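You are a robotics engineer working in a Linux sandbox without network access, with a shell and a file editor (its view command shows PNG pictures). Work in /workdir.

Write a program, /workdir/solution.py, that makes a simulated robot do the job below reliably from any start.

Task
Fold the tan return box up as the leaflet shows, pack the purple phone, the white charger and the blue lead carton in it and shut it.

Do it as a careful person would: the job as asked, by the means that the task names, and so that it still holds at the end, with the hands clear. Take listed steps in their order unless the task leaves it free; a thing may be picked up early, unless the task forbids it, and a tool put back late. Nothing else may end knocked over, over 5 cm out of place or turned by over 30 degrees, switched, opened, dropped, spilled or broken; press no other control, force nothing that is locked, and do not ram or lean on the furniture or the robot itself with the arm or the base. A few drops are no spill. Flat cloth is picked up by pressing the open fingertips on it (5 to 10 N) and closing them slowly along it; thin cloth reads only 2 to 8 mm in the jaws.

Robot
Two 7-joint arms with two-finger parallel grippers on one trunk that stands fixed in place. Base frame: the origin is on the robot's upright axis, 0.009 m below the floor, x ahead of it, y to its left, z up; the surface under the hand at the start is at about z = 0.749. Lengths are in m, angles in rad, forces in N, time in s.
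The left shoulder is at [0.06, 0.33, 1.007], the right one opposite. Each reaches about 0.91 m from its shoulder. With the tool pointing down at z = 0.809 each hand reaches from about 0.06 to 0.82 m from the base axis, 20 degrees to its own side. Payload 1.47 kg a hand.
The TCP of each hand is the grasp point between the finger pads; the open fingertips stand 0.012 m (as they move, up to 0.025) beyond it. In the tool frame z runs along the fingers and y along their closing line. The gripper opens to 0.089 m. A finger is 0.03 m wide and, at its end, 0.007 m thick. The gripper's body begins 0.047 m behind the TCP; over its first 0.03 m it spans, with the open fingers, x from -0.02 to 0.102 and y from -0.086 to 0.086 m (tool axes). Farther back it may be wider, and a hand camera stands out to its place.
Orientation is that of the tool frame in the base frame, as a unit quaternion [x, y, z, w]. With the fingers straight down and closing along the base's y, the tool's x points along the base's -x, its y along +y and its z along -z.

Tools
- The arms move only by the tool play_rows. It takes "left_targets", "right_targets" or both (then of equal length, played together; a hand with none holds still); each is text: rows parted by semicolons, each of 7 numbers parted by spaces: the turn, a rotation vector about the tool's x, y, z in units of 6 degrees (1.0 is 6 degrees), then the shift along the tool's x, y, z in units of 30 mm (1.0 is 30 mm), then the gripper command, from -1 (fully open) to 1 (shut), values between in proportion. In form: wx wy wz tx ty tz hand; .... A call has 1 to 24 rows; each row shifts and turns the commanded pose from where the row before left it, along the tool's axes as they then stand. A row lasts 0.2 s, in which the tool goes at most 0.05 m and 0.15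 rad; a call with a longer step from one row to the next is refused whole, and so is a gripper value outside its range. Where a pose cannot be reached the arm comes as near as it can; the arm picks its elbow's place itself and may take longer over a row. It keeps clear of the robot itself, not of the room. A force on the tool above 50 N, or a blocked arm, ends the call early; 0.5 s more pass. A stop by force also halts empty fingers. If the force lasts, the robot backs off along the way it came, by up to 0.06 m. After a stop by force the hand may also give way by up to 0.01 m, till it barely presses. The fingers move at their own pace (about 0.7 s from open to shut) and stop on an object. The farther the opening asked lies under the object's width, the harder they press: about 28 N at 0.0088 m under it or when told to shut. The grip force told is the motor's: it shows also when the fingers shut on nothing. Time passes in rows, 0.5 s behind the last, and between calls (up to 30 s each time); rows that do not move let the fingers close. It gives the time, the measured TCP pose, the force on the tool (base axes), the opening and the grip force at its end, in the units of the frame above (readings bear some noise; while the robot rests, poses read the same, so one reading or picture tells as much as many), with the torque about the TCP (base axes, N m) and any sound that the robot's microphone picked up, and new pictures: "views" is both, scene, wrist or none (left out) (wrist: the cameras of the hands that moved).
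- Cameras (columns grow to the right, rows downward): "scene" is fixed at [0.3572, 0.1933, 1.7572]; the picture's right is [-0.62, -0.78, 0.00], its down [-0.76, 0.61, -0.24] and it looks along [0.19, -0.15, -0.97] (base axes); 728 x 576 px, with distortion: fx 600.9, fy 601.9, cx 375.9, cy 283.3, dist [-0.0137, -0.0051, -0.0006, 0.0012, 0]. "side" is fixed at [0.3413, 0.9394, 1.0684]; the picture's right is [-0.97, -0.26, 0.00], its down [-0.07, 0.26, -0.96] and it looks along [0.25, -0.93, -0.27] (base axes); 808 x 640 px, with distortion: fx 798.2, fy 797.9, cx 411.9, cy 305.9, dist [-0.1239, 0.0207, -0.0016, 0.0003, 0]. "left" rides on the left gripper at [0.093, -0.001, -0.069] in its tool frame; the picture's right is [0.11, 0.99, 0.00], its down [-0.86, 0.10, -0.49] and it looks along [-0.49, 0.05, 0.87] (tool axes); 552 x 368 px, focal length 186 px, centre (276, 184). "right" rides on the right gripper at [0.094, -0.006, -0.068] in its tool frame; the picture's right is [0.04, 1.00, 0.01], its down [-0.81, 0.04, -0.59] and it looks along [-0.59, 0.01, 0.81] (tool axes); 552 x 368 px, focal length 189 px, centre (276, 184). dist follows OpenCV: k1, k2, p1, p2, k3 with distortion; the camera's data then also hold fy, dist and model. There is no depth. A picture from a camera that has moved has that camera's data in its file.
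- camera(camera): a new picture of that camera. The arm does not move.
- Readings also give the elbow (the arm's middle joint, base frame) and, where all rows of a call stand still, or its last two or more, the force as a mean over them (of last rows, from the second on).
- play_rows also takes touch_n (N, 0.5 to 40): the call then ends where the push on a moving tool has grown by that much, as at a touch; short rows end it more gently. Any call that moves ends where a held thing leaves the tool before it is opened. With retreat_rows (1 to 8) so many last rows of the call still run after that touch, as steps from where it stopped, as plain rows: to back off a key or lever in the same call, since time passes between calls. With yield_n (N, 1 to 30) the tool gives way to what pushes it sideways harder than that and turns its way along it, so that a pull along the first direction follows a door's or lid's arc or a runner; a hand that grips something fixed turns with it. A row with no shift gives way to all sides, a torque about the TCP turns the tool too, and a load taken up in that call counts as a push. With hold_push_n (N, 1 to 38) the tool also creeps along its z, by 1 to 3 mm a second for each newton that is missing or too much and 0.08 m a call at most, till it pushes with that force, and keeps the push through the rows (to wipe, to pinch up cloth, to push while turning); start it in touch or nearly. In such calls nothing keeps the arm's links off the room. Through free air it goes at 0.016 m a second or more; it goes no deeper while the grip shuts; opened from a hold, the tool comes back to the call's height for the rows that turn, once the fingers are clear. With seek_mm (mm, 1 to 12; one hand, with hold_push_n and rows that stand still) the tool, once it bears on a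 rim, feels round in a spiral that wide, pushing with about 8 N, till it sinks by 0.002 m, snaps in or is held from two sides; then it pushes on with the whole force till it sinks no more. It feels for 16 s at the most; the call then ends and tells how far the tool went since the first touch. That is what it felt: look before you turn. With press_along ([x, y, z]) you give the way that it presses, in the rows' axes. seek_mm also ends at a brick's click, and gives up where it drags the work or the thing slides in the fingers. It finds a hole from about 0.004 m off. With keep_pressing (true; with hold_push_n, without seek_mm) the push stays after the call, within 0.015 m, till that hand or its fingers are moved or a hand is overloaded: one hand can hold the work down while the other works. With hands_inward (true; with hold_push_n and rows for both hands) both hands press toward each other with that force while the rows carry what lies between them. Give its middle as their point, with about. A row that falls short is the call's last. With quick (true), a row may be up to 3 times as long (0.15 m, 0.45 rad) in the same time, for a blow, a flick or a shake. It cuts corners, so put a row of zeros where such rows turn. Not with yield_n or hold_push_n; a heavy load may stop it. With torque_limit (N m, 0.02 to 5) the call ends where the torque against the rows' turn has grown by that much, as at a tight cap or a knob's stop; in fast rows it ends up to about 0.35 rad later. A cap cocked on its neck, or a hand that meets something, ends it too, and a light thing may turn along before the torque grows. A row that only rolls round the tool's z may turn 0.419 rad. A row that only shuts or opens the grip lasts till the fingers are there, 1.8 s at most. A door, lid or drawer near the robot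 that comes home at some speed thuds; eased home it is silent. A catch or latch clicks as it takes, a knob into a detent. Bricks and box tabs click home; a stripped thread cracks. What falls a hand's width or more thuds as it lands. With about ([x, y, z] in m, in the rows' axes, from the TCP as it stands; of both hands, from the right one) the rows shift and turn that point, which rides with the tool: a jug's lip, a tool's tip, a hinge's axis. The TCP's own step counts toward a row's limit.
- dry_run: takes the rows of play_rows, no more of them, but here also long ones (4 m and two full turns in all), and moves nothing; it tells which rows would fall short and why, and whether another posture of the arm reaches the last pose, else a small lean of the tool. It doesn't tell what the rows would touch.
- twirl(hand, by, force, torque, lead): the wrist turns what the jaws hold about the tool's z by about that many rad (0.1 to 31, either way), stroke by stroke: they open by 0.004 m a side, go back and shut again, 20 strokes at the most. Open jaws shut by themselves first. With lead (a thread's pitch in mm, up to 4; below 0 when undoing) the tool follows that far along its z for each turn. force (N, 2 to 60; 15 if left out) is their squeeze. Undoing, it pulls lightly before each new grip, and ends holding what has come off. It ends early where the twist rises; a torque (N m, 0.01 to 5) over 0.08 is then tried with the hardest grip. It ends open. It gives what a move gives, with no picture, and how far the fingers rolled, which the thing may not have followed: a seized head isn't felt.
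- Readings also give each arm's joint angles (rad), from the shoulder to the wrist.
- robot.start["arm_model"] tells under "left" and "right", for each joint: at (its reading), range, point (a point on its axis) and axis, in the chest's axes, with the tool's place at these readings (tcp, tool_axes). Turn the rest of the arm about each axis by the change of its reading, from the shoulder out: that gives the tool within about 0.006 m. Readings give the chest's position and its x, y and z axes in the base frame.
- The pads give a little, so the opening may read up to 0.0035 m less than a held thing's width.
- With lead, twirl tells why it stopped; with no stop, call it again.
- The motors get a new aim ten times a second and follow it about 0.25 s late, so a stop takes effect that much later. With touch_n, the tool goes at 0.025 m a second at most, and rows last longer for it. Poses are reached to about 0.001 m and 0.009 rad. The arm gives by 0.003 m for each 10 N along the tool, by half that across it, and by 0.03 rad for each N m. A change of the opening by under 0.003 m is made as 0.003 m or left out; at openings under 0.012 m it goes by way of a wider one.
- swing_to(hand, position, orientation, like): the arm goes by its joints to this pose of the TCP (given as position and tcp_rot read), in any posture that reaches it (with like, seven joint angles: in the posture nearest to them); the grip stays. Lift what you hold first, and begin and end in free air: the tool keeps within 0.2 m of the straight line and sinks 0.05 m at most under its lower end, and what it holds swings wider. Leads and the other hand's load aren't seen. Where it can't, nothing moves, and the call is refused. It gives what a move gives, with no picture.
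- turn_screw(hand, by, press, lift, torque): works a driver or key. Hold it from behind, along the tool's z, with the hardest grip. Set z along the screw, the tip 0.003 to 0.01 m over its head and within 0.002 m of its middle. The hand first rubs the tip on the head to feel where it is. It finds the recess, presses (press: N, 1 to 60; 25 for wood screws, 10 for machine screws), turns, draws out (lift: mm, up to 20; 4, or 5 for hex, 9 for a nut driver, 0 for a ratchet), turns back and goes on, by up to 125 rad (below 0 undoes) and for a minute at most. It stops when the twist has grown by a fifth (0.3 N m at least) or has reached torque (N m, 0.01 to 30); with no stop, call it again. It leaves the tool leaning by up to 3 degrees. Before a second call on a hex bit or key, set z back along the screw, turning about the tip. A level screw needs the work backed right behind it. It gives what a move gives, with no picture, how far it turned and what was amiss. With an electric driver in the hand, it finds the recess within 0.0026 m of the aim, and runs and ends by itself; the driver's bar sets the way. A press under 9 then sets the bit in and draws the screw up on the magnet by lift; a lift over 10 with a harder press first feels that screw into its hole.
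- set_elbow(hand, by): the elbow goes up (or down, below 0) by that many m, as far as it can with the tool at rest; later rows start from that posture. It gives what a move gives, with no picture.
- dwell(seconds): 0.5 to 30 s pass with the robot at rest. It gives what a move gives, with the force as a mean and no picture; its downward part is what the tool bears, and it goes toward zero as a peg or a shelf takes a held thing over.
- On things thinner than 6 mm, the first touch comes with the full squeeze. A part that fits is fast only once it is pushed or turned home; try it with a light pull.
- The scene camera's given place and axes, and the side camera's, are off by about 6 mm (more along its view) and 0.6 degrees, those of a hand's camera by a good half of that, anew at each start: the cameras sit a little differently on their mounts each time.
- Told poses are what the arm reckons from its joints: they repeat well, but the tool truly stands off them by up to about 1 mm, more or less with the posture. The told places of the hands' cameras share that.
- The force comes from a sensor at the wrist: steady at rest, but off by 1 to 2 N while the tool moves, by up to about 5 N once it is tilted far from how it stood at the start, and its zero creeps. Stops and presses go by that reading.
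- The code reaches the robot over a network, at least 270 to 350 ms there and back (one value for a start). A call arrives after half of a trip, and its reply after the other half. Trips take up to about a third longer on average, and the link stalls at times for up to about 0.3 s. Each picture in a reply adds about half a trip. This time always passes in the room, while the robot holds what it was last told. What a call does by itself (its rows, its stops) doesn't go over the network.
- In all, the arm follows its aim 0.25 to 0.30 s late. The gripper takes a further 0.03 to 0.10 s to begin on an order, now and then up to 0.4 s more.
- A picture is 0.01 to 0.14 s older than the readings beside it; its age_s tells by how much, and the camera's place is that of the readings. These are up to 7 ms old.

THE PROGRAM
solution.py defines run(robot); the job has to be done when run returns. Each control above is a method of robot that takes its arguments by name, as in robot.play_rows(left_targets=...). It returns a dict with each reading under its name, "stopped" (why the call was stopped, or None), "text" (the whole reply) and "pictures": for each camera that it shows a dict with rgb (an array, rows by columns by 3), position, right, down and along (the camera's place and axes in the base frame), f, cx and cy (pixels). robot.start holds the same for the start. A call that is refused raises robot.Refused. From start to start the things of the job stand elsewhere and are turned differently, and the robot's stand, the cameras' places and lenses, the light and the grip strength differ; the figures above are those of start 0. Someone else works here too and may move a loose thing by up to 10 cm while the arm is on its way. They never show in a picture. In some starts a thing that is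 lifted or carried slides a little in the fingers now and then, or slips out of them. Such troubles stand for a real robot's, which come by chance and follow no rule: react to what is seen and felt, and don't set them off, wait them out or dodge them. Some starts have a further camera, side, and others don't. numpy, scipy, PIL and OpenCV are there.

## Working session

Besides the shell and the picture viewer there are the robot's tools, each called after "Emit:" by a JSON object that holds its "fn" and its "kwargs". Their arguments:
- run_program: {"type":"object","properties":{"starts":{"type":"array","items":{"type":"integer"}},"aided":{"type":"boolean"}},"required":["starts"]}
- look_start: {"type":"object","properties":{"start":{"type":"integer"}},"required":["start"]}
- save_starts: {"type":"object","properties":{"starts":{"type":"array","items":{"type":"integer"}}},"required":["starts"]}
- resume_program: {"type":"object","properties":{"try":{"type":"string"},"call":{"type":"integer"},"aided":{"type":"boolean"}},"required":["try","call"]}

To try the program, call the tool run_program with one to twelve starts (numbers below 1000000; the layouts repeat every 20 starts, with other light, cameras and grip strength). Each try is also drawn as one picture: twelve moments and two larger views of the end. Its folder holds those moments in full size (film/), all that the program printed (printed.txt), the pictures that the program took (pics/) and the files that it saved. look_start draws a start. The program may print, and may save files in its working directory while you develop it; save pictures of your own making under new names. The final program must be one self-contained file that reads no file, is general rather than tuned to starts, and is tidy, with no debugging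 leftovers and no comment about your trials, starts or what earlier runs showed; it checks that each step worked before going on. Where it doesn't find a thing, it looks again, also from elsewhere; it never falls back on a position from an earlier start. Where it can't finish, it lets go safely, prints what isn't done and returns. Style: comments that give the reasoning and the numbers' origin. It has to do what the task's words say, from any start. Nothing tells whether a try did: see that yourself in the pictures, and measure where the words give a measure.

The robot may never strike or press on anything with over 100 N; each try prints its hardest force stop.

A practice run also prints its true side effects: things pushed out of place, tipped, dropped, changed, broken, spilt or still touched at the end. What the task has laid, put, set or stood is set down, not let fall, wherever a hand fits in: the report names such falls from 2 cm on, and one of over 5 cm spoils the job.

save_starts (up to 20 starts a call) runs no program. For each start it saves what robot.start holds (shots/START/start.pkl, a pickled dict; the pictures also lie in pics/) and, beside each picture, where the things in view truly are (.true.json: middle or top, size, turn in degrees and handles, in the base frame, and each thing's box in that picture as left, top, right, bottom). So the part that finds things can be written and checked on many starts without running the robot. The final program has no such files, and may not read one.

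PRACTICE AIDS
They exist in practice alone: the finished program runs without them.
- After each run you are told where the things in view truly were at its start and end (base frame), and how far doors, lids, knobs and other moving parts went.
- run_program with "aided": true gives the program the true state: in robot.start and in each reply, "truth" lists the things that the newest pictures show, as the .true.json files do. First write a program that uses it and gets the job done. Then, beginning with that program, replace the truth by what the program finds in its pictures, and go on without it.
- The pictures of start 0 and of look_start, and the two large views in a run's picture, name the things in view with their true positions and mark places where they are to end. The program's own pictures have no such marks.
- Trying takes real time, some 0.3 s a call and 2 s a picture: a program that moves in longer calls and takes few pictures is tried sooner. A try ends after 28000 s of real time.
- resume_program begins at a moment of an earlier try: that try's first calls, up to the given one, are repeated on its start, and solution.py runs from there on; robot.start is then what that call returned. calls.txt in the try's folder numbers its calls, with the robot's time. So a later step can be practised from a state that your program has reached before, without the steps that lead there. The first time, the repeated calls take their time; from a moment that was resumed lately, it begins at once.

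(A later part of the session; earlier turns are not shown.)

```bash
cd /workdir && cat src/1_base.py && cat src/4_arms.py
```

```text
"""Fold the return box, pack the phone, the charger and the lead carton, shut it.

One hand holds the card down while the other folds.  Folded card springs back
to about 0.57 of the largest angle that it was bent to, so whatever has to stand
by itself (sides, ears, wings) is first bent far past the right angle.

Lengths are in mm, angles in degrees and forces in N.  Most places are given in
the box's frame: its origin lies on the table under the middle of the box's
bottom, u runs to the box's right side, v toward its lid and z up.
"""
import itertools
import re
from collections import namedtuple
from contextlib import suppress
from functools import partial

import cv2
import numpy as np
from scipy.optimize import least_squares
from scipy.spatial.transform import Rotation

# ---------------------------------------------------------------- geometry

X, Y, Z = np.eye(3)
LEFT, RIGHT = HANDS = ('left', 'right')


class Trouble(Exception):
    """A step didn't come out as it should."""


def vec(*numbers):
    return np.array(numbers, float)


def cos(angle):
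    return np.cos(np.radians(angle))


def sin(angle):
    return np.sin(np.radians(angle))


def norm(v):
    return np.linalg.norm(v, axis=-1)


def wrap(angle, period=360):
    return (angle + period / 2) % period - period / 2


def heading(azimuth):
    return vec(cos(azimuth), sin(azimuth), 0)


def azimuth(v):
    return np.degrees(np.arctan2(v[1], v[0]))


def turn(rotation_vector):
    return Rotation.from_rotvec(np.radians(rotation_vector)).as_matrix()


def turn_vector(matrix):
    return np.degrees(Rotation.from_matrix(matrix).as_rotvec())


def tool(camera, lean=0, toward=0):
    """Tool axes: fingers down, the camera's side at azimuth `camera`, and then
    the wrist leant by `lean` toward azimuth `toward`."""
    return turn(lean * heading(toward + 90)) @ turn(camera * Z) @ np.diag([1., -1, -1])


def rectangle(length, width):
    return vec((-1, -1, 0), (1, -1, 0), (1, 1, 0), (-1, 1, 0)) * (length / 2, width / 2, 0)


def perimeter(corners, count):
    return np.concatenate([np.linspace(a, b, count) for a, b in zip(corners, np.roll(corners, 1, 0))])


class Frame:
    """A level frame in the robot's base frame."""

    def __init__(self, x=0., y=0., z=0., yaw=0.):
        self.origin, self.yaw, self.axes = vec(x, y, z), yaw, turn(yaw * Z)

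    def to_base(self, points):
        return np.asarray(points, float) @ self.axes.T + self.origin

    def from_base(self, points):
        return (np.asarray(points, float) - self.origin) @ self.axes

    def moved(self, u=0., v=0., z=0., yaw=0.):
        return Frame(*self.to_base((u, v, z)), self.yaw + yaw)


class Prism:
    """A convex outline drawn out along z, then turned by `axes` and shifted."""

    def __init__(self, outline, height, axes, shift):
        low = np.c_[np.asarray(outline, float), np.zeros(len(outline))]
        out = np.cross(np.roll(low, -1, 0) - low, Z)
        out *= np.sign(((low - low.mean(0)) * out).sum(1))[:, None] / norm(out)[:, None]
        self.low, self.high = low @ axes.T + shift, (low + height * Z) @ axes.T + shift
        self.normals = np.vstack([out, -Z, Z]) @ axes.T
        self.offsets = (self.normals * np.vstack([self.low, self.low[0], self.high[0]])).sum(1)

    def depth(self, eye, rays):
        """How far each ray goes from its eye till it meets the prism (inf: never)."""
        rate = rays @ self.normals.T
        cut = (self.offsets - eye @ self.normals.T) / np.where(rate == 0, 1e-12, rate)
        near = np.where(rate < 0, cut, 0).max(-1)
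        return np.where(near < np.where(rate >= 0, cut, np.inf).min(-1), near, np.inf)

    def contour(self, eye, spacing):
        """Points on the rim as seen from the eye, each with the rim's direction
        there and a direction that leads off the prism across the line of sight."""
        n = len(self.low)
        faces_eye = self.normals @ eye > self.offsets
        middle = (self.low.mean(0) + self.high.mean(0)) / 2
        found = [np.zeros((0, 3, 3))]
        for i in range(n):
            j = (i + 1) % n
            for a, b, other in ((self.low[i], self.low[j], n), (self.high[i], self.high[j], n + 1),
                                (self.low[j], self.high[j], j)):
                count = int(norm(b - a) / spacing)
                if count and faces_eye[i] != faces_eye[other]:
                    out = np.cross(b - a, a - eye)
                    out *= np.sign(out @ (a - middle)) / norm(out)
                    points = a + np.outer((np.arange(count) + .5) / count, b - a)
                    found.append(np.stack(np.broadcast_arrays(points, (b - a) / norm(b - a), out), 1))
        return np.concatenate(found)


# ---------------------------------------------------------------- the blank

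CARD = 2.8          # thickness of the corrugated card; creases turn about its middle
BOARD_HEIGHT = 6    # of the red board that the three things lie on


def band(half_a, v_a, half_b, v_b):
    return [(-half_a, v_a), (half_a, v_a), (half_b, v_b), (-half_b, v_b)]


# The die-cut pattern as measured on the flat blank.  For each panel: the panel
# that it hangs on, a point of the crease, the azimuth in which it leaves the
# crease, and its outline.
PANELS = {
    'bottom': (None, (0, 0), 0, band(94, -74.1, 94, 74.1)),
    'front wall': ('bottom', (0, -74.1), -90, band(95, -74.1, 95, -112.2)),
    'wall top': ('front wall', (0, -112.2), -90, band(90.5, -112.2, 90.5, -118.9)),
    'inner wall': ('wall top', (0, -118.9), -90, band(90.5, -118.9, 88, -155.2)),
    'back wall': ('bottom', (0, 74.1), 90, band(91.5, 74.1, 91.5, 112.1)),
    'lid': ('back wall', (0, 112.1), 90, band(89.5, 112.1, 89.5, 249.9)),
    'flap': ('lid', (0, 249.9), 90, band(84, 249.9, 73, 279.6)),
}
SIDES = {'right': 1, 'left': -1}
for _side, _sign in SIDES.items():
    for _name, _parent, _crease, _out, _outline in (
            ('side', 'bottom', (94, 0), 0, [(94, -70.8), (132, -70.8), (132, 70.8), (94, 70.8)]),
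            ('back ear', _side + ' side', (94, 70.8), 90,
             [(97, 70.8), (130, 70.8), (130, 97), (120, 115.8), (97, 115.8)]),
            ('front ear', _side + ' side', (94, -70.8), -90,
             [(97, -70.8), (130, -70.8), (130, -101), (120, -119.6), (97, -119.6)]),
            ('tab', 'inner wall', (0, -155.2), -90, [(34, -155.2), (69, -155.2), (67, -158), (36, -158)]),
            ('wing', 'lid', (89.5, 0), 0,
             [(89.5, 118), (94, 119), (107, 130), (119, 151.6), (119, 232), (89.5, 242)])):
        PANELS[f'{_side} {_name}'] = (_parent, (_sign * _crease[0], _crease[1]), 90 + _sign * (_out - 90),
                                      [(_sign * u, v) for u, v in _outline])


def place_panels(frame, angles):
    """Each panel's turn and shift from the flat pattern into the base frame, with
    the creases bent by `angles` (left out: flat)."""
    placed = {}
    for name, (parent, crease, out, _) in PANELS.items():
        axes, shift = placed[name] = placed.get(parent, (frame.axes, frame.origin))
        if name in angles:
            pivot, bent = vec(*crease, CARD / 2), axes @ turn(angles[name] * heading(out - 90))
            placed[name] = bent, shift + axes @ pivot - bent @ pivot
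    return placed


def box_prisms(frame, angles):
    return {name: Prism(PANELS[name][3], CARD, *placing) for name, placing in place_panels(frame, angles).items()}


# ---------------------------------------------------------------- the arms

PAD = 6.5           # a fingertip's thickness
HALF_FINGER = 15    # half a finger's width
LOST_WAY = 3.5      # how far a sideways push goes before it bears: the joints stick and the pads give
OPEN = 88.8         # the widest opening
ARM = 649           # from shoulder to wrist, stretched
SHOULDERS = {LEFT: vec(60, 330, 1007), RIGHT: vec(60, -330, 1007)}


def beyond(gap):
    """How far the fingertips stand beyond the TCP; they swing on 55 mm links."""
    return np.sqrt(55 ** 2 - (gap / 2 - 9.2) ** 2) - 29.4


def lowest_corner(axes):
    """The point of the shut fingertips that meets the table first."""
    return vec(HALF_FINGER, 5, 0) * np.sign(-axes[2].round(3))


def underside(width, gap):
    """Points round the parts of the hand that lead when it comes down with that gap and
    closes to that width: pads, their backings, the links, the body, the drive.  They lie
    2 outside the parts, in tool axes from the middle between the fingertips."""
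    parts = [(-17, 17, width / 2, gap / 2 + PAD + 2, 0), (-17, 17, width / 2, gap / 2 + 15, -13),
             (-27, 27, 0, gap / 2 + 27, -45), (-30, 104, 0, gap / 2 + 44, -72), (-62, 0, 0, 45, -110)]
    half = np.concatenate([perimeter(vec((a, c, z), (b, c, z), (b, d, z), (a, d, z)), 14) for a, b, c, d, z in parts])
    return np.r_[half, half * (1, -1, 1)]


class Way:
    """A waypoint: the tool's point `at` (tool axes, from the middle between the
    fingertips) lies at `point` and pushes with the force `push`.  The fingers
    stand `gap` apart and are told to close `squeeze` more.  The hand comes by
    at most `step` a row."""

    def __init__(self, point, axes, gap=0, at=(0, 0, 0), step=40, push=(0, 0, 0), squeeze=0):
        self.point, self.axes, self.step, self.push = vec(*point), axes, step, vec(*push)
        self.at, self.opening = vec(*at) + beyond(gap) * Z, gap - squeeze


class Arms:
    """Plays waypoints that are given in `frame`."""

    def __init__(self, robot):
        self.robot, self.reading, self.frame = robot, robot.start, Frame()
        self.model = robot.start['arm_model']
        # Rows go on from the commanded pose, which no reading tells, so it is kept here.
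        self.aim = {hand: self.pose(hand) for hand in HANDS}
        self.opening = {hand: self.gap(hand) for hand in HANDS}
        self.height_error = dict.fromkeys(HANDS, 0.)
        self.clicks = 0

    def pose(self, hand):
        return (1000 * vec(*self.reading[hand + '_position']),
                Rotation.from_quat(self.reading[hand + '_tcp_rot']).as_matrix())

    def gap(self, hand):
        return 1000 * self.reading[hand + '_finger_gap']

    def grip_force(self, hand):
        return self.reading[hand + '_gripper_force']

    def force(self, hand):
        return vec(*self.reading[hand + '_wrist_force']) @ self.frame.axes

    def tip(self, hand, at=(0, 0, 0)):
        position, axes = self.pose(hand)
        return self.frame.from_base(position + axes @ (at + beyond(self.gap(hand)) * Z)) - self.height_error[hand] * Z

    def body(self, hand):
        """The hand behind its fingers, with its camera and the wrist."""
        position, axes = self.pose(hand)
        return Prism(rectangle(180, 100)[:, :2] + (25, 0), 290, axes, position - 320 * axes[:, 2])

    def here(self, hand, shift=(0, 0, 0), opening=None, step=40, relaxed=False):
        """A waypoint off the commanded pose or, relaxed, off the measured one."""
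        position, axes = self.pose(hand) if relaxed else self.aim[hand]
        opening = self.opening[hand] if opening is None else opening
        point = self.frame.from_base(position) - self.height_error[hand] * Z + shift
        return Way(point, self.frame.axes.T @ axes, opening, -beyond(opening) * Z, step)

    def give(self, hand, axes, at, force):
        """How far the tool shifts and turns under a force at its point `at`.

        The stiffnesses (N m/rad of joints, trunk and tool, N/m along and across
        the tool) come from presses on a table.  The shift is kept to 25 mm, as
        an arm that lags its aim by more counts as blocked.
        """
        model, spin, shift, joints = self.model[hand], np.eye(3), np.zeros(3), []
        for axis, point, angle in zip(model['axis'], model['point'],
                                      np.subtract(self.reading[hand + '_joint angles'], model['at'])):
            axis, point = spin @ axis, spin @ point + shift
            step = turn(np.degrees(angle) * axis)
            spin, shift = step @ spin, step @ (shift - point) + point
            joints.append((axis, point))
        tcp = spin @ model['tcp'] + shift
        jacobian = np.array([np.r_[np.cross(axis, tcp - point), axis]
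                             for axis, point in joints + [(axis, -Z) for axis in (X, Y, Z)]])
        load = np.r_[force, np.cross(axes @ at / 1000, force)]
        along = axes[:, 2] * (axes[:, 2] @ force)
        bend = (jacobian @ load / vec(1540, 1210, 915, 645, 430, 720, 230, 10700, 10700, 4870)) @ jacobian
        bend += np.r_[along / 3990 + (force - along) / 11090, load[3:] / 31.3]
        bend *= .025 / max(norm(bend[:3]), .025)
        return 1000 * bend[:3], np.degrees(bend[3:])

    def command(self, hand, way, lean=0):
        """The TCP's pose to command for a waypoint, with the wrist leant so much more toward the shoulder."""
        point = self.frame.to_base(way.point) + self.height_error[hand] * Z
        axes = turn(lean * heading(azimuth(SHOULDERS[hand] - point) + 90)) @ self.frame.axes @ way.axes
        shift, twist = self.give(hand, axes, way.at, self.frame.axes @ way.push)
        return point - axes @ way.at + shift, turn(twist) @ axes

    def slack(self, hand, way, lean=0):
        """The reach that is left.  The wrist sits 247 behind the TCP and 76 to the side."""
        position, axes = self.command(hand, way, lean)
        arm = position - 247 * axes[:, 2] - SHOULDERS[hand]
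        along = arm @ axes[:, 2]
        return ARM - np.hypot(along, norm(arm - along * axes[:, 2]) - 76)

    def target(self, hand, way):
        """A straight arm may snap through at the elbow, so the wrist leans till 10 of reach are left."""
        lean = next((lean for lean in np.arange(0, 25, .5) if self.slack(hand, way, lean) > 10), 25)
        return self.command(hand, way, lean)

    def leaning(self, hand, camera, point):
        """Tool axes for work near a point, leant toward the shoulder as far as reach asks."""
        home = azimuth(self.frame.from_base(SHOULDERS[hand]) - point)
        for lean in range(0, 41, 4):
            if self.slack(hand, Way(point, tool(camera, lean, home))) > 25:
                break
        return tool(camera, lean, home)

    @staticmethod
    def split(hand, axes):
        """The camera's azimuth, in the range that the last joint allows, and the lean."""
        lean = np.degrees(np.arccos(min(-axes[2, 2], 1))) * heading(azimuth(-axes[:, 2]) + 90)
        middle = 330 if hand == LEFT else 30
        return middle + wrap(azimuth(turn(-lean) @ axes[:, 0]) - middle), lean

    def steps(self, hand, start, goal, opening, at=np.zeros(3), step=30, least=1):
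        """Poses from start to goal, within a row's limits of 50 mm and 8.6 degrees."""
        (camera_a, lean_a), (camera_b, lean_b) = self.split(hand, start[1]), self.split(hand, goal[1])
        a, b = start[0] + start[1] @ at, goal[0] + goal[1] @ at
        count = max(least, int(np.ceil(max(norm(b - a) / step, abs(camera_b - camera_a) / 7.6,
                                           norm(lean_b - lean_a) / 7.5) - 1e-6)))
        while True:
            poses = []
            for k in np.arange(1, count + 1) / count:
                axes = turn(lean_a + k * (lean_b - lean_a)) @ tool(camera_a + k * (camera_b - camera_a))
                poses.append((a + k * (b - a) - axes @ at, axes, opening))
            if all(norm(q[0] - p[0]) < 48 and norm(turn_vector(p[1].T @ q[1])) < 8.4
                   for p, q in zip([start] + poses, poses)):
                return poses
            count += 1

    def move(self, hand, *ways, **options):
        return self.move_both({hand: ways}, **options)

    def move_both(self, ways, in_step=False, **options):
        """Go through each hand's waypoints, if asked in step; True if a touch ended the move."""
        paths = {hand: [self.aim[hand]] for hand in ways}
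        for stage in itertools.zip_longest(*ways.values()):
            legs = {hand: (paths[hand][-1], self.target(hand, way), way.opening, way.at, way.step)
                    for hand, way in zip(ways, stage) if way}
            least = max(len(self.steps(hand, *leg)) for hand, leg in legs.items()) if in_step else 1
            for hand, leg in legs.items():
                paths[hand] += self.steps(hand, *leg, least)
        return self.play({hand: path[1:] for hand, path in paths.items()}, **options)

    def rows(self, hand, path):
        rows = []
        for position, axes, opening in path:
            last_position, last_axes = self.aim[hand]
            numbers = (*turn_vector(last_axes.T @ axes) / 6, *(position - last_position) @ last_axes / 30,
                       np.clip(1 - 2 * opening / OPEN, -1, 1))
            rows.append(' '.join(f'{n:.5f}' for n in numbers))
            self.aim[hand], self.opening[hand] = (position, axes), opening
        return ';'.join(rows)

    def play(self, paths, carrying=False, **options):
        while count := max(map(len, paths.values())):
            paths = {hand: path + path[-1:] * (count - len(path)) for hand, path in paths.items()}
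            self.call('play_rows', **{hand + '_targets': self.rows(hand, path[:24]) for hand, path in paths.items()},
                      **options)
            stop, aimed = self.reading['stopped'], self.aim
            short = re.search(r'.*out of reach.*', self.reading['text'])
            if not stop and not short:
                paths = {hand: path[24:] for hand, path in paths.items()}
                continue
            # A stop makes the measured poses the commanded ones, and so ends any press.
            self.aim = {hand: self.pose(hand) if stop or hand in paths else aimed[hand] for hand in HANDS}
            if stop and 'touch_n' in options and 'as much as was asked' in stop:
                return True
            if short or carrying or 'left the tool' not in stop:
                raise Trouble(stop or short[0])
            # Card that slides off a spread finger reads like a lost load; go on from there.
            row = re.search(r'row (\d+)', stop)
            done = min(int(row[1]) if row else 24, count - 1)
            paths = {hand: paths[hand][done:] if hand in paths else [(*aimed[hand], self.opening[hand])]
                     for hand in HANDS}
            paths = {hand: self.steps(hand, self.aim[hand], path[0], path[0][2]) + path[1:]
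                     for hand, path in paths.items()}
        return False

    def call(self, control, **arguments):
        try:
            self.reading = getattr(self.robot, control)(**arguments)
        except self.robot.Refused as refusal:
            raise Trouble(f'{control} was refused: {refusal}') from refusal
        self.clicks += sum(line.count('click') for line in self.reading['text'].splitlines() if 'heard' in line)

    def wait(self, seconds):
        self.call('dwell', seconds=seconds)

    def set_grip(self, hand, opening):
        self.move(hand, self.here(hand, opening=opening))

    def settle(self, hand):
        """For a hand in free air: drop an error in the kept aim."""
        if norm(self.pose(hand)[0] - self.aim[hand][0]) > 1.8:
            self.aim[hand] = self.pose(hand)

    def swing(self, hand, way):
        """Go to a waypoint with the elbow up, clear of the wall and of the other arm."""
        position, axes = self.target(hand, way)
        sign, out = (-1 if hand == LEFT else 1), azimuth(position - SHOULDERS[hand])
        roll = np.radians(wrap(out - self.split(hand, axes)[0]))
        self.call('swing_to', hand=hand, position=list(position / 1000),
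                  orientation=list(Rotation.from_matrix(axes).as_quat()),
                  like=[sign * np.radians(out), .5, 0, 1.5, 0, 1.1, sign * roll])
        self.aim[hand] = position, axes
        self.settle(hand)
        if self.reading['stopped']:
            raise Trouble(self.reading['stopped'])
```

```bash
cd /workdir && sed -n 1,330p src/5_fold.py
```

```text
# ---------------------------------------------------------------- folding

# How the front's three creases stand by themselves after each stage.
FRONT = {stage: dict(zip(('front wall', 'wall top', 'inner wall'), angles)) for stage, angles in
         {'flat': (0, 0, 0), 'prised': (0, 13, 0), 'lifted': (20, 13, 0), 'raised': (50, 31, 0), 'rolled': (52, 57, 32),
          'locked': (89, 86, 94)}.items()}
# The slope to which the raised lid springs back, and how back wall and lid may stand.
SLOPE = 42.5
LID = [{'back wall': wall, 'lid': lid} for wall, lid in
       ((0, 0), (15, 0), (30, 0), (43, 0), (55, 0), (15, 25), (30, 25), (50, 25), (50, 50), (70, 70), (88, 92))]


class Crease:
    """Where a panel is worked: a point of its crease, and the panel's width from there."""

    def __init__(self, name, v, width):
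        (u, _), self.out = PANELS[name][1:3]
        self.name, self.width = name, width
        self.pivot, self.outward = vec(u, v, CARD / 2), heading(self.out)

    def along(self, angle):
        return self.outward * cos(angle) + Z * sin(angle)

    def onward(self, angle):
        return Z * cos(angle) - self.outward * sin(angle)

    def point(self, angle, short=0):
        """On the face that is pushed, `short` of the free edge."""
        return self.pivot + (self.width - short) * self.along(angle) - CARD / 2 * self.onward(angle)


def front_point(wall, top, inner, out, off=0):
    """A point `out` along the inner wall, `off` its outer face, when the front's
    three creases are bent so; and the way that a push on that face goes."""
    def along(angle):
        return vec(0, -cos(angle), sin(angle))
    total = wall + top + inner
    onward = along(total + 90)
    return (vec(0, -74.1, CARD / 2) + 38.1 * along(wall) + 6.7 * along(wall + top) + out * along(total)
            - (CARD / 2 + off) * onward), onward


def lid_point(wall, slope, out):
    """A point on the lid's outer face, with the back wall and the lid at these slopes."""
    return (vec(0, 74.1, CARD / 2) + 38 * vec(0, cos(wall), sin(wall)) + out * vec(0, cos(slope), sin(slope))
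            + CARD / 2 * vec(0, sin(slope), -cos(slope)))


def on_flap(slope, bent=0, gap=0, off=(0, 0, 0), pull=0, step=25):
    """The waypoint astride the flap, with the lid at that slope and the flap bent so far.
    On the table there is no room beneath it, so the lower finger keeps close to it."""
    along = vec(0, cos(slope), sin(slope))
    return Way(vec(0, 74.1, CARD / 2) + 175.8 * along + off, tool(0, 90 - slope - bent, 90), gap,
               (0, min(CARD - gap, 0) / 2 * (slope == 0), 7), step, pull * along)


def clearance(frame, zones, board):
    """How far the board keeps off zones (half width, least v, greatest v) of a frame."""
    rim = frame.from_base(perimeter(board, 30))
    return min(np.max([abs(rim[:, 0]) - half, low - rim[:, 1], rim[:, 1] - high], 0).min()
               for half, low, high in zones)


class Folder:
    """Finds the box and folds it.  `arms.frame` is the box's frame as last seen."""

    def __init__(self, robot):
        self.robot, self.arms = robot, Arms(robot)
        self.casts = {name: colour_cast(picture['rgb']) for name, picture in robot.start['pictures'].items()}
        self.mounts = {}
        self.angles = {}
        self.doubts = []
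        self.holding = None
        self.place = self.packing_place = self.board = self.edge = None

    # ------------------------------------------------------------ looking

    def view(self, camera):
        return View(self.robot.camera(camera=camera)['pictures'][camera], self.casts[camera],
                    self.mounts.get(camera, np.zeros(6)), [self.arms.body(hand) for hand in HANDS if hand != camera])

    def doubt(self, *names, angles=range(0, 110, 10)):
        """Have the next looks measure these creases."""
        self.doubts = [[{name: angle} for angle in angles] for name in names]

    def look(self, reach=12):
        """Measure the box's place anew, and the creases that are in doubt."""
        frame, angles, loose = self.arms.frame, self.angles, ()
        if self.mounts:
            views = [self.view(hand) for hand in HANDS]
            for choices in self.doubts:
                angles = likeliest(views, frame, [choices[0] | angles] + [angles | choice for choice in choices])
            # Flat panels fix the box's place, and the wall's top is too narrow to be measured.
            loose = {name for choices in self.doubts for name in choices[0] if abs(angles[name]) > 4} - {'wall top'}
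            fit = fit_box(views, frame, angles, loose, reach)
        else:
            fit = fit_box([self.view(LEFT)], frame, angles, reach=reach, free_z=True)
        if fit is None:
            raise Trouble("the box isn't seen where it was")
        self.arms.frame = Frame(*fit[0].origin[:2], frame.origin[2], fit[0].yaw)
        self.angles = angles | {name: fit[1][name] for name in loose}

    def check(self, least, *names):
        for name in names:
            if self.angles[name] < least:
                raise Trouble(f'the {name} stands at only {self.angles[name]:.0f} degrees')

    def relocate(self):
        """Look at the box, and seek it with all cameras if it has gone from its last place."""
        try:
            self.look()
        except Trouble:
            views = [self.view(camera) for camera in (*HANDS, 'scene')]
            self.arms.frame = search_box(views, self.arms.frame, self.angles, 150)
            self.look(reach=20)

    def over(self, hand, point, camera, gap=0):
        return Way(point, self.arms.leaning(hand, camera, point), gap)

    def aside(self, hand):
        """A waypoint on the hand's own side from which its camera sees the box."""
        return self.over(hand, vec(-20, 270 if hand == LEFT else -190, 170), 0, 30)

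    def hover(self, hand, u, v, camera, gap=0, height=100):
        self.arms.move(hand, self.over(hand, vec(u, v, height), camera, gap))
        self.arms.settle(hand)

    # ------------------------------------------------------------ placing the blank

    def survey(self):
        """Find the blank, the table's edge and the board, if need be from several places."""
        arms = self.arms
        arms.move_both({hand: [arms.here(hand, max(1000 - arms.pose(hand)[0][2], 0) * Z)] for hand in HANDS})
        rough = search_box([self.view(camera) for camera in (*HANDS, 'scene')], Frame(570, 50, 745), {}, 350)
        arms.frame = Frame(*np.clip(rough.origin, (450, -150, 0), (600, 220, 999)))
        # The hands turn their cameras round by the inner side, so they part first.
        arms.move(LEFT, arms.here(LEFT, (0, 220 - arms.tip(LEFT)[1], 0)))
        arms.swing(RIGHT, Way((0, -220, 240), tool(0), OPEN))
        arms.swing(LEFT, Way((0, 120, 240), tool(0), OPEN))
        views = []
        for ahead, apart in ((0, 0), (70, 60), (-70, 120)):
            for hand, v, camera in ((LEFT, 120 + apart, 0), (RIGHT, -220 - apart, 0), (RIGHT, -220 - apart, 80)):
                self.hover(hand, ahead, v, camera, OPEN, 240)
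                views.append(self.view(hand))
            fit = fit_box(views[-3:-2], search_box(views[-3:], rough, {}, 200), {}, reach=20, free_z=True)
            if fit:
                self.edge, self.board = find_table_edge(views, fit[0]), find_board(views, fit[0])
                if self.edge and self.board is not None:
                    arms.frame = fit[0]
                    return self.choose_place()
        raise Trouble("the flat box, the table's edge or the board wasn't found")

    def choose_place(self):
        arms, box, edge = self.arms, self.arms.frame, self.edge
        # Both hands reach all creases when the box lies square to the table, some
        # 470 ahead.  Its bottom stays on the table, the hands stay within the
        # stretch that the blank has left free, and its front keeps off the board.
        # Where that puts it far ahead, it goes to the left for the left hand's sake.
        free = edge.from_base(box.to_base(plane(vec(-119, 119), vec(-119, 240))))[..., 0].max()
        for y in np.arange(min(40, box.origin[1] + 180), 330, 5):
            rim = edge.moved(v=(y - edge.to_base(130 * X)[1]) / cos(edge.yaw))
            self.place = rim.moved(np.clip(470 - rim.origin[0], 100, max(135, free - 185)))
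            farthest = Way(box.from_base(self.place.to_base(137 * X)), tool(0, 10, edge.yaw - box.yaw), 0, 22 * X)
            if (clearance(self.place, [(150, -170, 300), (45, -222, 0)], self.board) > 0
                    and (arms.slack(LEFT, farthest) > 22 or y > 160)):
                break
        # Later it comes nearer the right hand, as far as leaves the left wrist
        # 185 from its shoulder at the near wing; the elbow folds no further.
        for v in np.arange(-np.clip(self.place.origin[1] - 10, 0, 90), 140, 10):
            self.packing_place = self.place.moved(v=v)
            nearest = box.from_base(self.packing_place.to_base((-128, 230, 145)))
            if arms.slack(LEFT, Way(nearest, tool(0, 90 - SLOPE, 90 + edge.yaw - box.yaw))) < ARM - 185:
                break

    def feel(self, hand, v):
        """Set the fingertips on the flat card and give the height at which they bear."""
        arms = self.arms

        def way(z, step, force=0):
            return Way((0, v, z), tool(0), 44, step=step, push=-force * Z)

        arms.move(hand, way(70, 40), way(20, 20))
        free = arms.force(hand)[2]
        if not arms.move(hand, way(-20, 3), touch_n=4):
            raise Trouble("the fingers didn't meet the card")
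        arms.move(hand, way(arms.tip(hand)[2], 40, 8))
        if arms.force(hand)[2] - free < 3:
            raise Trouble("the fingers don't bear on the card")
        height = arms.tip(hand)[2]
        arms.move(hand, way(height + 3, 4), way(70, 40))
        return height

    def slide(self):
        """Slide the box to its place under both hands' shut fingertips.  The farther
        apart they press, the better they turn it against the table's friction."""
        arms, bent = self.arms, {name for name, angle in self.angles.items() if angle > 5}
        spots = {LEFT: (190 if 'flap' in bent else 264) * Y, RIGHT: (-30 if 'wall top' in bent else -135) * Y}
        self.let_go()
        for count in range(4):
            arms.move_both({hand: [self.over(hand, vec(0, v, 150), 0)] for hand, v in ((LEFT, 150), (RIGHT, -110))})
            for hand in HANDS:
                arms.settle(hand)
            self.relocate()
            if norm((self.place.origin - arms.frame.origin)[:2]) < 10 and abs(wrap(self.place.yaw - arms.frame.yaw)) < 3:
                return
            if not count and not self.mounts:
                arms.frame = arms.frame.moved(z=self.feel(LEFT, 150) - CARD)
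            path = self.slide_path(90 if 'inner wall' in bent else 158)
            arms.move_both({hand: [self.over(hand, spot + 80 * Z, 0)] for hand, spot in spots.items()})
            arms.move_both({hand: self.drag(hand, arms.frame.from_base([frame.to_base(spot) for frame in path]))
                            for hand, spot in spots.items()}, in_step=True)
            arms.frame = path[-1]
        raise Trouble("the box doesn't slide to its place")

    def slide_path(self, front):
        """The box's frames on the way, bowed away from the board as little as keeps off it."""
        frame = self.arms.frame
        zones = [(132, 38 - front, 240), (95, -front, 280)]
        goal, yaw = frame.from_base(self.place.origin) * (1, 1, 0), wrap(self.place.yaw - frame.yaw)
        away = -heading(azimuth(frame.from_base(self.board.mean(0))))

        def path(bow):
            return [frame.moved(*k * goal + bow * min(k, 1 - k, .1) * 10 * away, yaw * ramp(k, .1, .9))
                    for k in np.linspace(0, 1, 11)]

        def room(bow):
            return min(clearance(place, zones, self.board) for place in path(bow)[1:])
        return path(max(range(0, 70, 10), key=lambda bow: min(room(bow), 15)))

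    def drag(self, hand, points):
        """Waypoints that draw the card along the points: 12 N down, and 7 N ahead for the friction."""
        axes = min((self.arms.leaning(hand, 0, point) for point in points), key=lambda axes: -axes[2, 2])

        def way(point, up, step, push=(0, 0, 0)):
            return Way(point + (CARD + up) * Z, axes, 0, lowest_corner(axes), step, push)

        return [way(points[0], 6, 30), way(points[0], 0, 3), way(points[0], 0, 4, -12 * Z),
                *[way(b, 0, 18, 7 * heading(azimuth(b - a)) - 12 * Z) for a, b in zip(points, points[1:])],
                way(points[-1], 0, 18, -12 * Z), way(points[-1], 3, 4), way(points[-1], 80, 40)]

    def calibrate(self):
        """Feel the table with each hand and find how the hand cameras sit."""
        arms, views, heights = self.arms, {}, {}
        for hand, other, side in ((LEFT, RIGHT, 1), (RIGHT, LEFT, -1)):
            arms.move(other, Way((-20, 50 - 340 * side, 200), tool(0), 30))
            views[hand] = []
            for camera, v, height in ((0, 210, 170), (-90, 40, 130), (0, -60, 130), (90, 40, 110)):
                self.hover(hand, 0, 30 + side * v, side * camera, OPEN, height)
                views[hand].append(self.view(hand))
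            heights[hand] = self.feel(hand, 30 + side * 60)
        arms.frame = arms.frame.moved(z=heights[LEFT] - CARD)
        arms.height_error[RIGHT] += heights[RIGHT] - heights[LEFT]
        self.mounts, arms.frame = calibrate(views, arms.frame)

    # ------------------------------------------------------------ holding down

    def hold(self, hand, v, lean=35, z=CARD, camera=0, force=32, look=True):
        """Pin the card at v with shut fingers, the wrist leant out of the other hand's way."""
        arms, other = self.arms, RIGHT if hand == LEFT else LEFT
        if self.holding == (hand, v):
            return
        axes = tool(camera, lean, 90 if hand == LEFT else -90)

        def way(height, step=40, press=0):
            return Way((0, v, height), axes, 0, lowest_corner(axes), step, -press * Z)

        self.let_go()
        if look:
            arms.move_both({other: [self.aside(other)], hand: [arms.here(hand)] * 2 + [way(85)]})
            arms.settle(hand)
            self.look()
        free = arms.force(hand)[2]
        arms.move(hand, way(85), way(z + 5, 30), way(z, 3), way(z, 4, force))
        self.holding = hand, v
        felt = arms.force(hand)[2] - free
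        if felt < force / 3:
            raise Trouble("the holding hand doesn't bear on the box")
        if abs(felt - force) > 3:
            lag = (arms.aim[hand][0] - arms.pose(hand)[0]) @ arms.frame.axes
            arms.move(hand, arms.here(hand, np.clip(force / felt - 1, -.3, max(25 / norm(lag) - 1, 0)) * lag))

    def let_go(self):
        if self.holding:
            arms, (hand, _), self.holding = self.arms, self.holding, None
            arms.move(hand, *[arms.here(hand, up * Z, step=step, relaxed=True) for up, step in ((0, 6), (6, 6), (85, 40))])

    # ------------------------------------------------------------ single creases

    def pinch(self, crease, camera):
        """Start a panel that lies flat on the table.

        One fingertip presses the card down inside the crease, the other stands on
        the table and closes on the cut edge.  Rocking the hand on the first lifts
        that edge by friction.  The edge creeps off the pad within two seconds, so
        the hold is short; it leaves the panel up by 5 to 10 degrees.
        """
        arms, out, rise = self.arms, crease.outward, 19
        side = np.sign(tool(camera)[:, 1] @ out)

        def way(z, gap, squeeze=0, press=26, up=0, off=-1.2, step=40, inward=0, on_both=False):
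            angle = np.degrees(np.arcsin(z / crease.width))
            edge = crease.point(angle) * (1, 1, 0) + (z + up) * Z + off * out
            axes = tool(camera, np.degrees(np.arcsin((CARD - z) / (gap + 5))) + .3 * (z == 0), crease.out)
            y = 0 if on_both else -gap / 2 - 5
            return Way(edge + side * (y - gap / 2) * axes[:, 1], axes, gap, (0, side * y, 0), step,
                       -press * Z - inward * out, squeeze)

        arms.move(LEFT, way(0, 80, press=0, up=60, off=4), way(0, 80, press=0, up=6, off=4, step=30),
                  way(0, 80, press=0, off=4, step=3), way(0, 80, press=10, off=4, step=3, on_both=True))
        arms.set_grip(LEFT, 70)
        lift = [way(rise * part, 73 - 3.3 * k, 6.3, inward=3) for k, part in enumerate((.25, .55, .8, 1))]
        arms.move(LEFT, *[way(1.2, 76.5, 6.5)] * 2, *lift, *lift[-1:] * 6, way(.65 * rise, 65, 5, 20),
                  way(.4 * rise, 67, 3, 10), way(5, 76, press=0, off=4), way(0, 80, press=0, up=8, off=5))

    def bend(self, crease, camera, to):
        """Bend a flat panel to `to`: pinch it up, then take its edge round with a finger's pad."""
        arms = self.arms
        side = np.sign(tool(camera)[:, 1] @ crease.outward)

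        def pad(point, lean, step=10, push=(0, 0, 0)):
            return Way(point, tool(camera, lean, crease.out), 44, (0, 22 * side, 0), step, push)

        def bearing(angle, lean=0, inward=0, onward=0):
            """Up to the right angle the pad bears on the panel's edge, then its tip on the face."""
            point = crease.point(angle, 8 if angle > 90 else LOST_WAY * inward / 10)
            below = min(8, crease.width * sin(angle) - 1) * (angle <= 90)
            return pad(point + below * tool(camera, lean, crease.out)[:, 2], lean,
                       push=onward * crease.onward(angle) - inward * crease.along(angle))

        self.hover(LEFT, *crease.point(0, 36)[:2], camera, 80)
```

```bash
cd /workdir && sed -n 330,630p src/5_fold.py
```

```text
        self.hover(LEFT, *crease.point(0, 36)[:2], camera, 80)
        self.look()
        self.pinch(crease, camera)
        arms.move(LEFT, pad(crease.point(0, -5) + 8 * Z, 8), pad(crease.point(0, -5) + Z, 8, 4))
        # While the panel is low, only friction lifts its edge, so the pad also pushes toward the crease.
        stages = ((10, 8, 7, 0), (17, 8, 7, 3), (26, 10, 6, 4.5), (38, 10, 3, 4.5), (50, 8, 0, 4.5), (62, 6, 0, 4.5),
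                  (80, 3, 0, 4.5), (95, 0, 0, 5), (108, 0, 0, 5), (120, 0, 0, 5))
        arms.move(LEFT, *[bearing(*stage) for stage in stages if stage[0] <= to])
        arms.wait(1)
        loaded = arms.force(LEFT)
        back = [bearing(angle) for angle in np.linspace(to - 10, .45 * to, 6)]
        arms.move(LEFT, *back, *[pad(back[-1].point + 3 * crease.outward + up * Z, 0, 20) for up in (0, 50)])
        if norm(loaded - arms.force(LEFT)) < 1.5:
            raise Trouble(f"the {crease.name} didn't come up")
        self.angles[crease.name] = .52 * to

    def overbend(self, hand, crease, camera, start, stages):
        """Push a raised panel on with shut fingers through (angle, force) stages, let
        the crease take its set, and ease it back to upright."""
        arms = self.arms
        axes = arms.leaning(hand, camera, crease.point(start) + 15 * crease.outward + 20 * Z)
        corner = (0, -PAD * np.sign(axes[:, 1] @ crease.outward), 0)

        def way(angle, force=0, off=0, up=0, step=10):
            point = crease.point(angle, 6) if angle > 90 else crease.point(angle) - 6 * Z
            return Way(point + off * crease.outward + up * Z, axes, 0, corner, step, force * crease.onward(angle))

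        arms.move(hand, *[way(start, off=8, up=40, step=40)] * 2, way(start, off=8, step=14), way(start), way(90, 3),
                  *[way(angle, force) for angle, force in stages])
        arms.wait(2)
        arms.move(hand, *[way(angle) for angle in np.arange(stages[-1][0] - 8, 90, -16)], way(86), way(86, off=6),
                  way(86, off=6, up=40, step=20))
        self.angles[crease.name] = 88
        # A side that is bent far over presses its ears backward on the flat walls.
        for name, (parent, *_) in PANELS.items():
            if parent == crease.name:
                self.angles.setdefault(name, -37)

    def ear(self, hand, side, end):
        """Sweep an ear of a standing side inward with shut fingers, far enough to stay at 90.

        They push low down and near the ear's end, or the side would give instead of the ear.
        """
        su, sv = SIDES[side], 1 if end == 'back' else -1
        axes = self.arms.leaning(hand, 0, vec(su * 150, sv * 112, 10))
        height = 17 + abs(axes[2, :2]) @ (HALF_FINGER, PAD)

        def way(angle, off=0, up=0, step=12):
            along, outer = vec(-su * sin(angle), sv * cos(angle), 0), vec(su * cos(angle), sv * sin(angle), 0)
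            # Before the right angle, the push passes from one corner of the fingers to the next.
            to_middle = vec(su * HALF_FINGER * (1 - 2 * ramp(angle, 45, 90)), sv * (4 + 8 * ramp(angle, 0, 40)), 0)
            return Way(vec(su * 94, sv * 70.8, height + up) + (39 - 2 * sv) * along + (CARD / 2 + off) * outer
                       + to_middle, axes, at=(0, 0, -10), step=step)

        self.arms.move(hand, way(0, 42, 55, 40), way(0, 42, step=20), way(0, step=15))
        self.arms.move(hand, *[way(angle) for angle in np.linspace(15, 155, 10)])
        self.arms.wait(2.5)
        self.arms.move(hand, way(125), way(95, 3), way(95, 3, 55, 20))
        self.angles.update({f'{side} {end} ear': 90, side + ' side': 79})

    # ------------------------------------------------------------ the leaflet's steps

    def stand(self, crease, first, stages, least):
        """Bend a panel so that it stays upright, from wherever an earlier attempt has left it."""
        self.doubt(crease.name)
        if self.angles.get(crease.name, 0) < 40:
            self.bend(crease, 90, first)
        self.overbend(LEFT, crease, 90, min(self.angles[crease.name], 80), stages)
        self.hover(LEFT, 0, max(crease.pivot[1], 60), 90)
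        self.look()
        self.check(least, crease.name)

    def fold_side(self, side):
        self.hold(RIGHT, -45)
        self.stand(Crease(side + ' side', 30, 38), 120, ((110, 5), (138, 8), (161, 15)), 82)

    def fold_ears(self, end):
        hand, names = (LEFT if end == 'back' else RIGHT), [f'{side} {end} ear' for side in SIDES]
        above = (0, 60, 90) if hand == LEFT else (0, -65, -90)
        self.doubt(*names, angles=(-38, 0, 30, 90))
        self.hold(*((RIGHT, -45) if hand == LEFT else (LEFT, 50)))
        for _ in range(3):
            self.hover(hand, *above)
            self.look()
            sides = [side for side, name in zip(SIDES, names) if self.angles[name] < 70]
            if not sides:
                return
            for side in sides:
                self.ear(hand, side, end)
        raise Trouble(f"the {end} ears don't stay folded")

    def right_sides(self):
        """Folding the ears pulls the sides outward a little; a short hold rights them."""
        self.doubt('right side', 'left side')
        self.hold(LEFT, 50)
        for side in reversed(SIDES):
            self.overbend(RIGHT, Crease(side + ' side', -45, 38), -90, 75, ((93, 4),))
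        self.hover(RIGHT, 0, -60, -90)
        self.look()
        self.check(79, 'right side', 'left side')

    def raise_front(self):
        """Hook the front's free edge, bring the wall up and crease it over the ears."""
        arms = self.arms

        def pad(point, step=10, push=(0, 0, 0)):
            return Way(point, tool(0, 4, -90), 44, (0, 22, 0), step, push)

        self.hover(RIGHT, 0, -135, 0, 44)
        self.look()
        hook = [pad((0, -161, 6), 30), pad((0, -161, 0), 3, -2 * Z), pad((0, -155, 0), 3, -2 * Z),
                *[pad((0, LOST_WAY - 155, 0), 3, (0, 8, -2))] * 4]
        # On the flat card only the pad's tip bears on the cut edge.  It holds by friction
        # as long as it pushes along the card, within some 30 degrees.  This bends
        # the wall's top, whose set then keeps the edge 10 off the table for a deep hold.
        ways = []
        for creases in ((1, 0, 0), (3, 2, 2), (5, 5, 5), (3, 11, 9), (0, 28, 11), (0, 38, 11), (0, 44, 11), (0, 50, 11)):
            point, onward = front_point(*creases, 36.3 - LOST_WAY)
            ways.append(pad(point, push=3.5 * onward + 12 * np.cross(onward, X)))
        arms.move(RIGHT, *hook, *ways, *ways[-1:] * 12, pad(front_point(0, 40, 8, 36.3)[0]),
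                  pad(front_point(0, 25, 3, 42)[0]), pad((0, -161, 15)))
        ways = hook + [pad(front_point(wall, 19, 6, 36.3)[0] + LOST_WAY * Y - 10 * Z, push=force * Y)
                       for wall, force in ((4, 7), (11, 6), (19, 6), (29, 5), (42, 3), (56, 1))]
        for *creases, force in ((70, 19, 6, 2.5), (82, 19, 6, 2.5), (91, 22, 9, 6), (91, 38, 10, 6), (91, 55, 10, 6)):
            point, onward = front_point(*creases, 24)
            ways.append(pad(point, push=force * onward))
        arms.move(RIGHT, *ways)
        arms.wait(2)
        loaded = arms.force(RIGHT)
        back = [front_point(*creases, 24, off)[0]
                for *creases, off in ((88, 45, 5, 0), (75, 38, 3, 0), (60, 33, 0, 0), (48, 28, 0, 4))]
        arms.move(RIGHT, *map(pad, back), pad(back[-1] + (0, -5, 30), 30))
        if norm(loaded - arms.force(RIGHT)) < 2:
            raise Trouble("the front wall didn't come up")
        self.angles.update(FRONT['raised'])

    def roll_front(self):
        """Roll the inner wall over the ears with shut fingers, till its tabs meet the bottom."""
        arms = self.arms

        def way(wall, top, inner, out=30, force=0, lean=0, off=0, up=0, step=10):
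            # Once the inner wall points downward, the fingertips' other edge bears on it.
            past = wall + top + inner > 180 + lean
            point, onward = front_point(wall, top, inner, out - 2 * PAD * past, off)
            return Way(point + up * Z, tool(0, lean, -90), 0, (0, PAD if past else -PAD, 0), step,
                       force * onward - 2 * past * Z)

        arms.move(RIGHT, *[way(48, 28, 0, off=10, up=22)] * 3, way(48, 28, 0, off=10), way(48, 28, 0),
                  way(65, 35, 4, force=2), way(80, 42, 6, force=3), way(91, 50, 8, force=5), way(91, 70, 10, 33, 6))
        arms.move(RIGHT, *[way(91, top, inner, out, 7.5, lean, step=4) for top, inner, out, lean in
                           ((92, 12, 37, 0), (97, 30, 38, 0), (97, 48, 39, 0), (96, 62, 39, -6))])
        arms.wait(2)
        arms.move(RIGHT, *[Way((0, v, z), tool(0), step=step) for v, z, step in
                           ((-40, 25, 20), (-36, 40, 10), (-45, 65, 10), (-80, 80, 12), (-110, 80, 15))])
        self.angles.update(FRONT['rolled'])

    def lock_front(self):
        """Straddle the rolled front, squeeze it together and press its tabs home."""
        arms = self.arms

        def pad(point, lean, gap, step=10, push=(0, 0, 0), squeeze=0):
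            return Way(point, tool(0, lean, -90), gap, (0, gap / 2, 0), step, push, squeeze)

        wall = Crease('front wall', -74.1, 38.1)
        # The outer pad stands the wall up; the leant hand keeps the other finger over the roll.
        arms.move(RIGHT, pad((0, -120, 70), 38, 0, 20), *[pad((0, -125, 60), 38, 60, 20)] * 2,
                  pad(wall.point(40, 4) - 4 * wall.onward(40), 38, 60, 15),
                  *[pad(wall.point(angle, 6), 38, 60, push=3 * wall.onward(angle)) for angle in (55, 72, 89)])
        arms.move(RIGHT, *[pad(wall.point(89, 6), 38, gap, push=4 * Y) for gap in (52, 44, 38, 34, 34)],
                  pad(wall.point(89, 6), 0, 34, push=(0, 4, -4)))
        arms.move(RIGHT, *[pad((0, -77, z), 0, 34, 3, -8 * Z) for z in (22, 4, 4)], pad((0, -76, 5), 0, 34))
        for gap, z in ((31, 5), (23, 5), (17, 5), (17, 17)):
            arms.move(RIGHT, *[pad((0, -75.5, z), 0, gap, squeeze=5)] * 2)
        # The pads slide down as they shut, which draws the tabs into their slots.
        arms.move(RIGHT, *[pad((0, -75.5, 7), 0, 10, 5, -16 * Z, 10)] * 4)
        squeezed = arms.gap(RIGHT)
        arms.move(RIGHT, arms.here(RIGHT, relaxed=True, step=5))
        arms.set_grip(RIGHT, 24)
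        arms.move(RIGHT, Way((0, -70, 58), tool(0), 24, step=20))
        if squeezed > 13:
            raise Trouble("the front wall doesn't close up")
        arms.move(RIGHT, *[Way((0, -68, 55), tool(0))] * 2, Way((0, -68, 43), tool(0), step=5))
        for force in (22, 35):
            if arms.clicks < 2:
                arms.move(RIGHT, *[Way((0, -68, 41), tool(0), step=4, push=-force * Z)] * 3)
        arms.move(RIGHT, Way((0, -68, 43), tool(0), step=4), Way((0, -68, 100), tool(0)))
        self.angles.update(FRONT['locked'])
        if arms.clicks < 2:
            raise Trouble("the front's two tabs didn't click home")

    def fold_front(self):
        self.doubts = [list(FRONT.values())]
        self.hold(LEFT, 50)
        if self.angles.get('front wall', 0) < 36:
            self.raise_front()
            self.look()
            self.check(36, 'front wall')
        if self.angles['wall top'] + self.angles['inner wall'] < 60:
            self.roll_front()
            self.look()
        self.lock_front()
        self.look()
        self.check(78, 'front wall')

    def bring_nearer(self):
        """The front no longer lies on the table, so the lid may come nearer the right hand."""
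        self.place = self.packing_place
        self.slide()

    def raise_back(self):
        """Stand the back wall up, with the flap bent just enough to serve as a handle.
        The hand pulls, so that the lid's own crease stays straight."""
        arms = self.arms
        self.doubts = [LID]
        if self.angles.get('back wall', 0) > 30:
            return
        self.hold(RIGHT, 146, lean=42)
        self.bend(Crease('flap', 249.9, 29.7), 0, 62)
        arms.move(LEFT, on_flap(0, 55, 44, (0, 22, 40)), on_flap(0, 55, 44, 22 * Y, step=12),
                  *[on_flap(0, 55, gap, step=6) for gap in (44, 32, 20, 10, 10)], on_flap(0, 55))
        self.take_card('flap')
        self.hold(RIGHT, -15, lean=24, look=False)
        arms.move(LEFT, *[on_flap(slope, .58 * (96 - slope), pull=4) for slope in (0, 20, 35, 50, 65, 80, 90, 96)])
        arms.wait(2)
        arms.move(LEFT, *[on_flap(slope) for slope in (85, 70, 55, SLOPE)])
        self.leave_card()
        self.angles.update({'back wall': SLOPE, 'lid': 0, 'flap': 5})
        self.look()
        self.check(30, 'back wall')

    def take_card(self, name):
        self.arms.set_grip(LEFT, 0)
        if not 1 < self.arms.gap(LEFT) < 8:
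            raise Trouble(f'the fingers missed the {name}')

    def leave_card(self):
        arms = self.arms
        arms.set_grip(LEFT, 30)
        arms.move(LEFT, arms.here(LEFT, -70 * arms.here(LEFT).axes[:, 2], step=25), Way((0, 260, 210), tool(0), 30))

    def fold_wing(self, side):
        """Fold a wing in the air.  The lid gives to a single newton across its face, so the
        fingers first twist the wing round, then push it on sideways and squeeze it onto the lid."""
        arms, sign, name = self.arms, SIDES[side], side + ' wing'
        square = tool(0, 90 - SLOPE, 90)
        crease = vec(sign * 89.5, 74.1, CARD / 2) - 145 * square[:, 2]

        def astride(angle, gap=0, back=0, step=25):
            return Way(crease, square @ turn(sign * angle * Z), gap, (-sign * (11 + HALF_FINGER), 0, back), step)

        def push(angle, gap, force=0, off=0, back=0, step=8):
            """A corner of the upper finger on the wing, the lower finger behind the lid."""
            corner = vec(sign * (23 * cos(angle) + CARD / 2 * sin(angle) + off), 23 * sin(angle), 0)
            return Way(crease + square @ corner, square, gap, (-sign * HALF_FINGER, gap / 2, back), step,
                       -sign * force * X)

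        self.hold(RIGHT, 50)
        self.doubt(name)
        start = self.angles.get(name, 0)
        if start < 58:
            arms.move(LEFT, astride(start, 50, 70, 40), astride(start, 50))
            self.take_card(name)
            arms.move(LEFT, astride(122))
            arms.wait(1.5)
            arms.move(LEFT, astride(68))
            arms.set_grip(LEFT, 16)
            arms.move(LEFT, astride(68, 16, 68))
            self.angles[name] = 67
        arms.move(LEFT, push(70, 38, off=14, back=68, step=30), push(70, 38, off=14, step=25))
        arms.move(LEFT, push(70, 38, off=3), push(90, 38, 4), push(108, 38, 5))
        arms.move(LEFT, *[push(112, 28, 5)] * 2, push(132, 23, 5), push(150, 16, 5), push(164, 8, 4))
        arms.set_grip(LEFT, 0)
        arms.wait(2)
        squeezed = arms.gap(LEFT)
        arms.set_grip(LEFT, 16)
        arms.move(LEFT, push(140, 27), push(115, 38), push(90, 38), push(88, 38, off=12),
                  push(88, 38, off=12, back=68, step=25), Way((0, 260, 210), tool(0), 30))
        self.angles[name] = 95
        self.look()
        self.check(75, name)
        if not 1.7 * CARD < squeezed < 11:
            raise Trouble(f"the {name} didn't lie on the lid in the grip")

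    def fold_flap(self):
        """The flap is left springy: it presses on the front wall, and that holds the lid shut."""
        arms = self.arms
        self.hold(RIGHT, -15, lean=24)
        self.doubt('flap')
        arms.move(LEFT, on_flap(SLOPE, 0, 50, 60 * vec(0, cos(SLOPE), sin(SLOPE)), step=40), on_flap(SLOPE, 0, 50))
        self.take_card('flap')
        arms.move(LEFT, on_flap(SLOPE, 45), on_flap(42, 73), on_flap(32, 102))
        arms.wait(2)
        arms.move(LEFT, on_flap(40, 75), on_flap(48, 54))
        arms.wait(1.5)
        self.leave_card()
        self.angles.update({'back wall': 43, 'flap': 50})
        self.look()
        self.check(35, 'flap')
        self.doubts = [LID]
```

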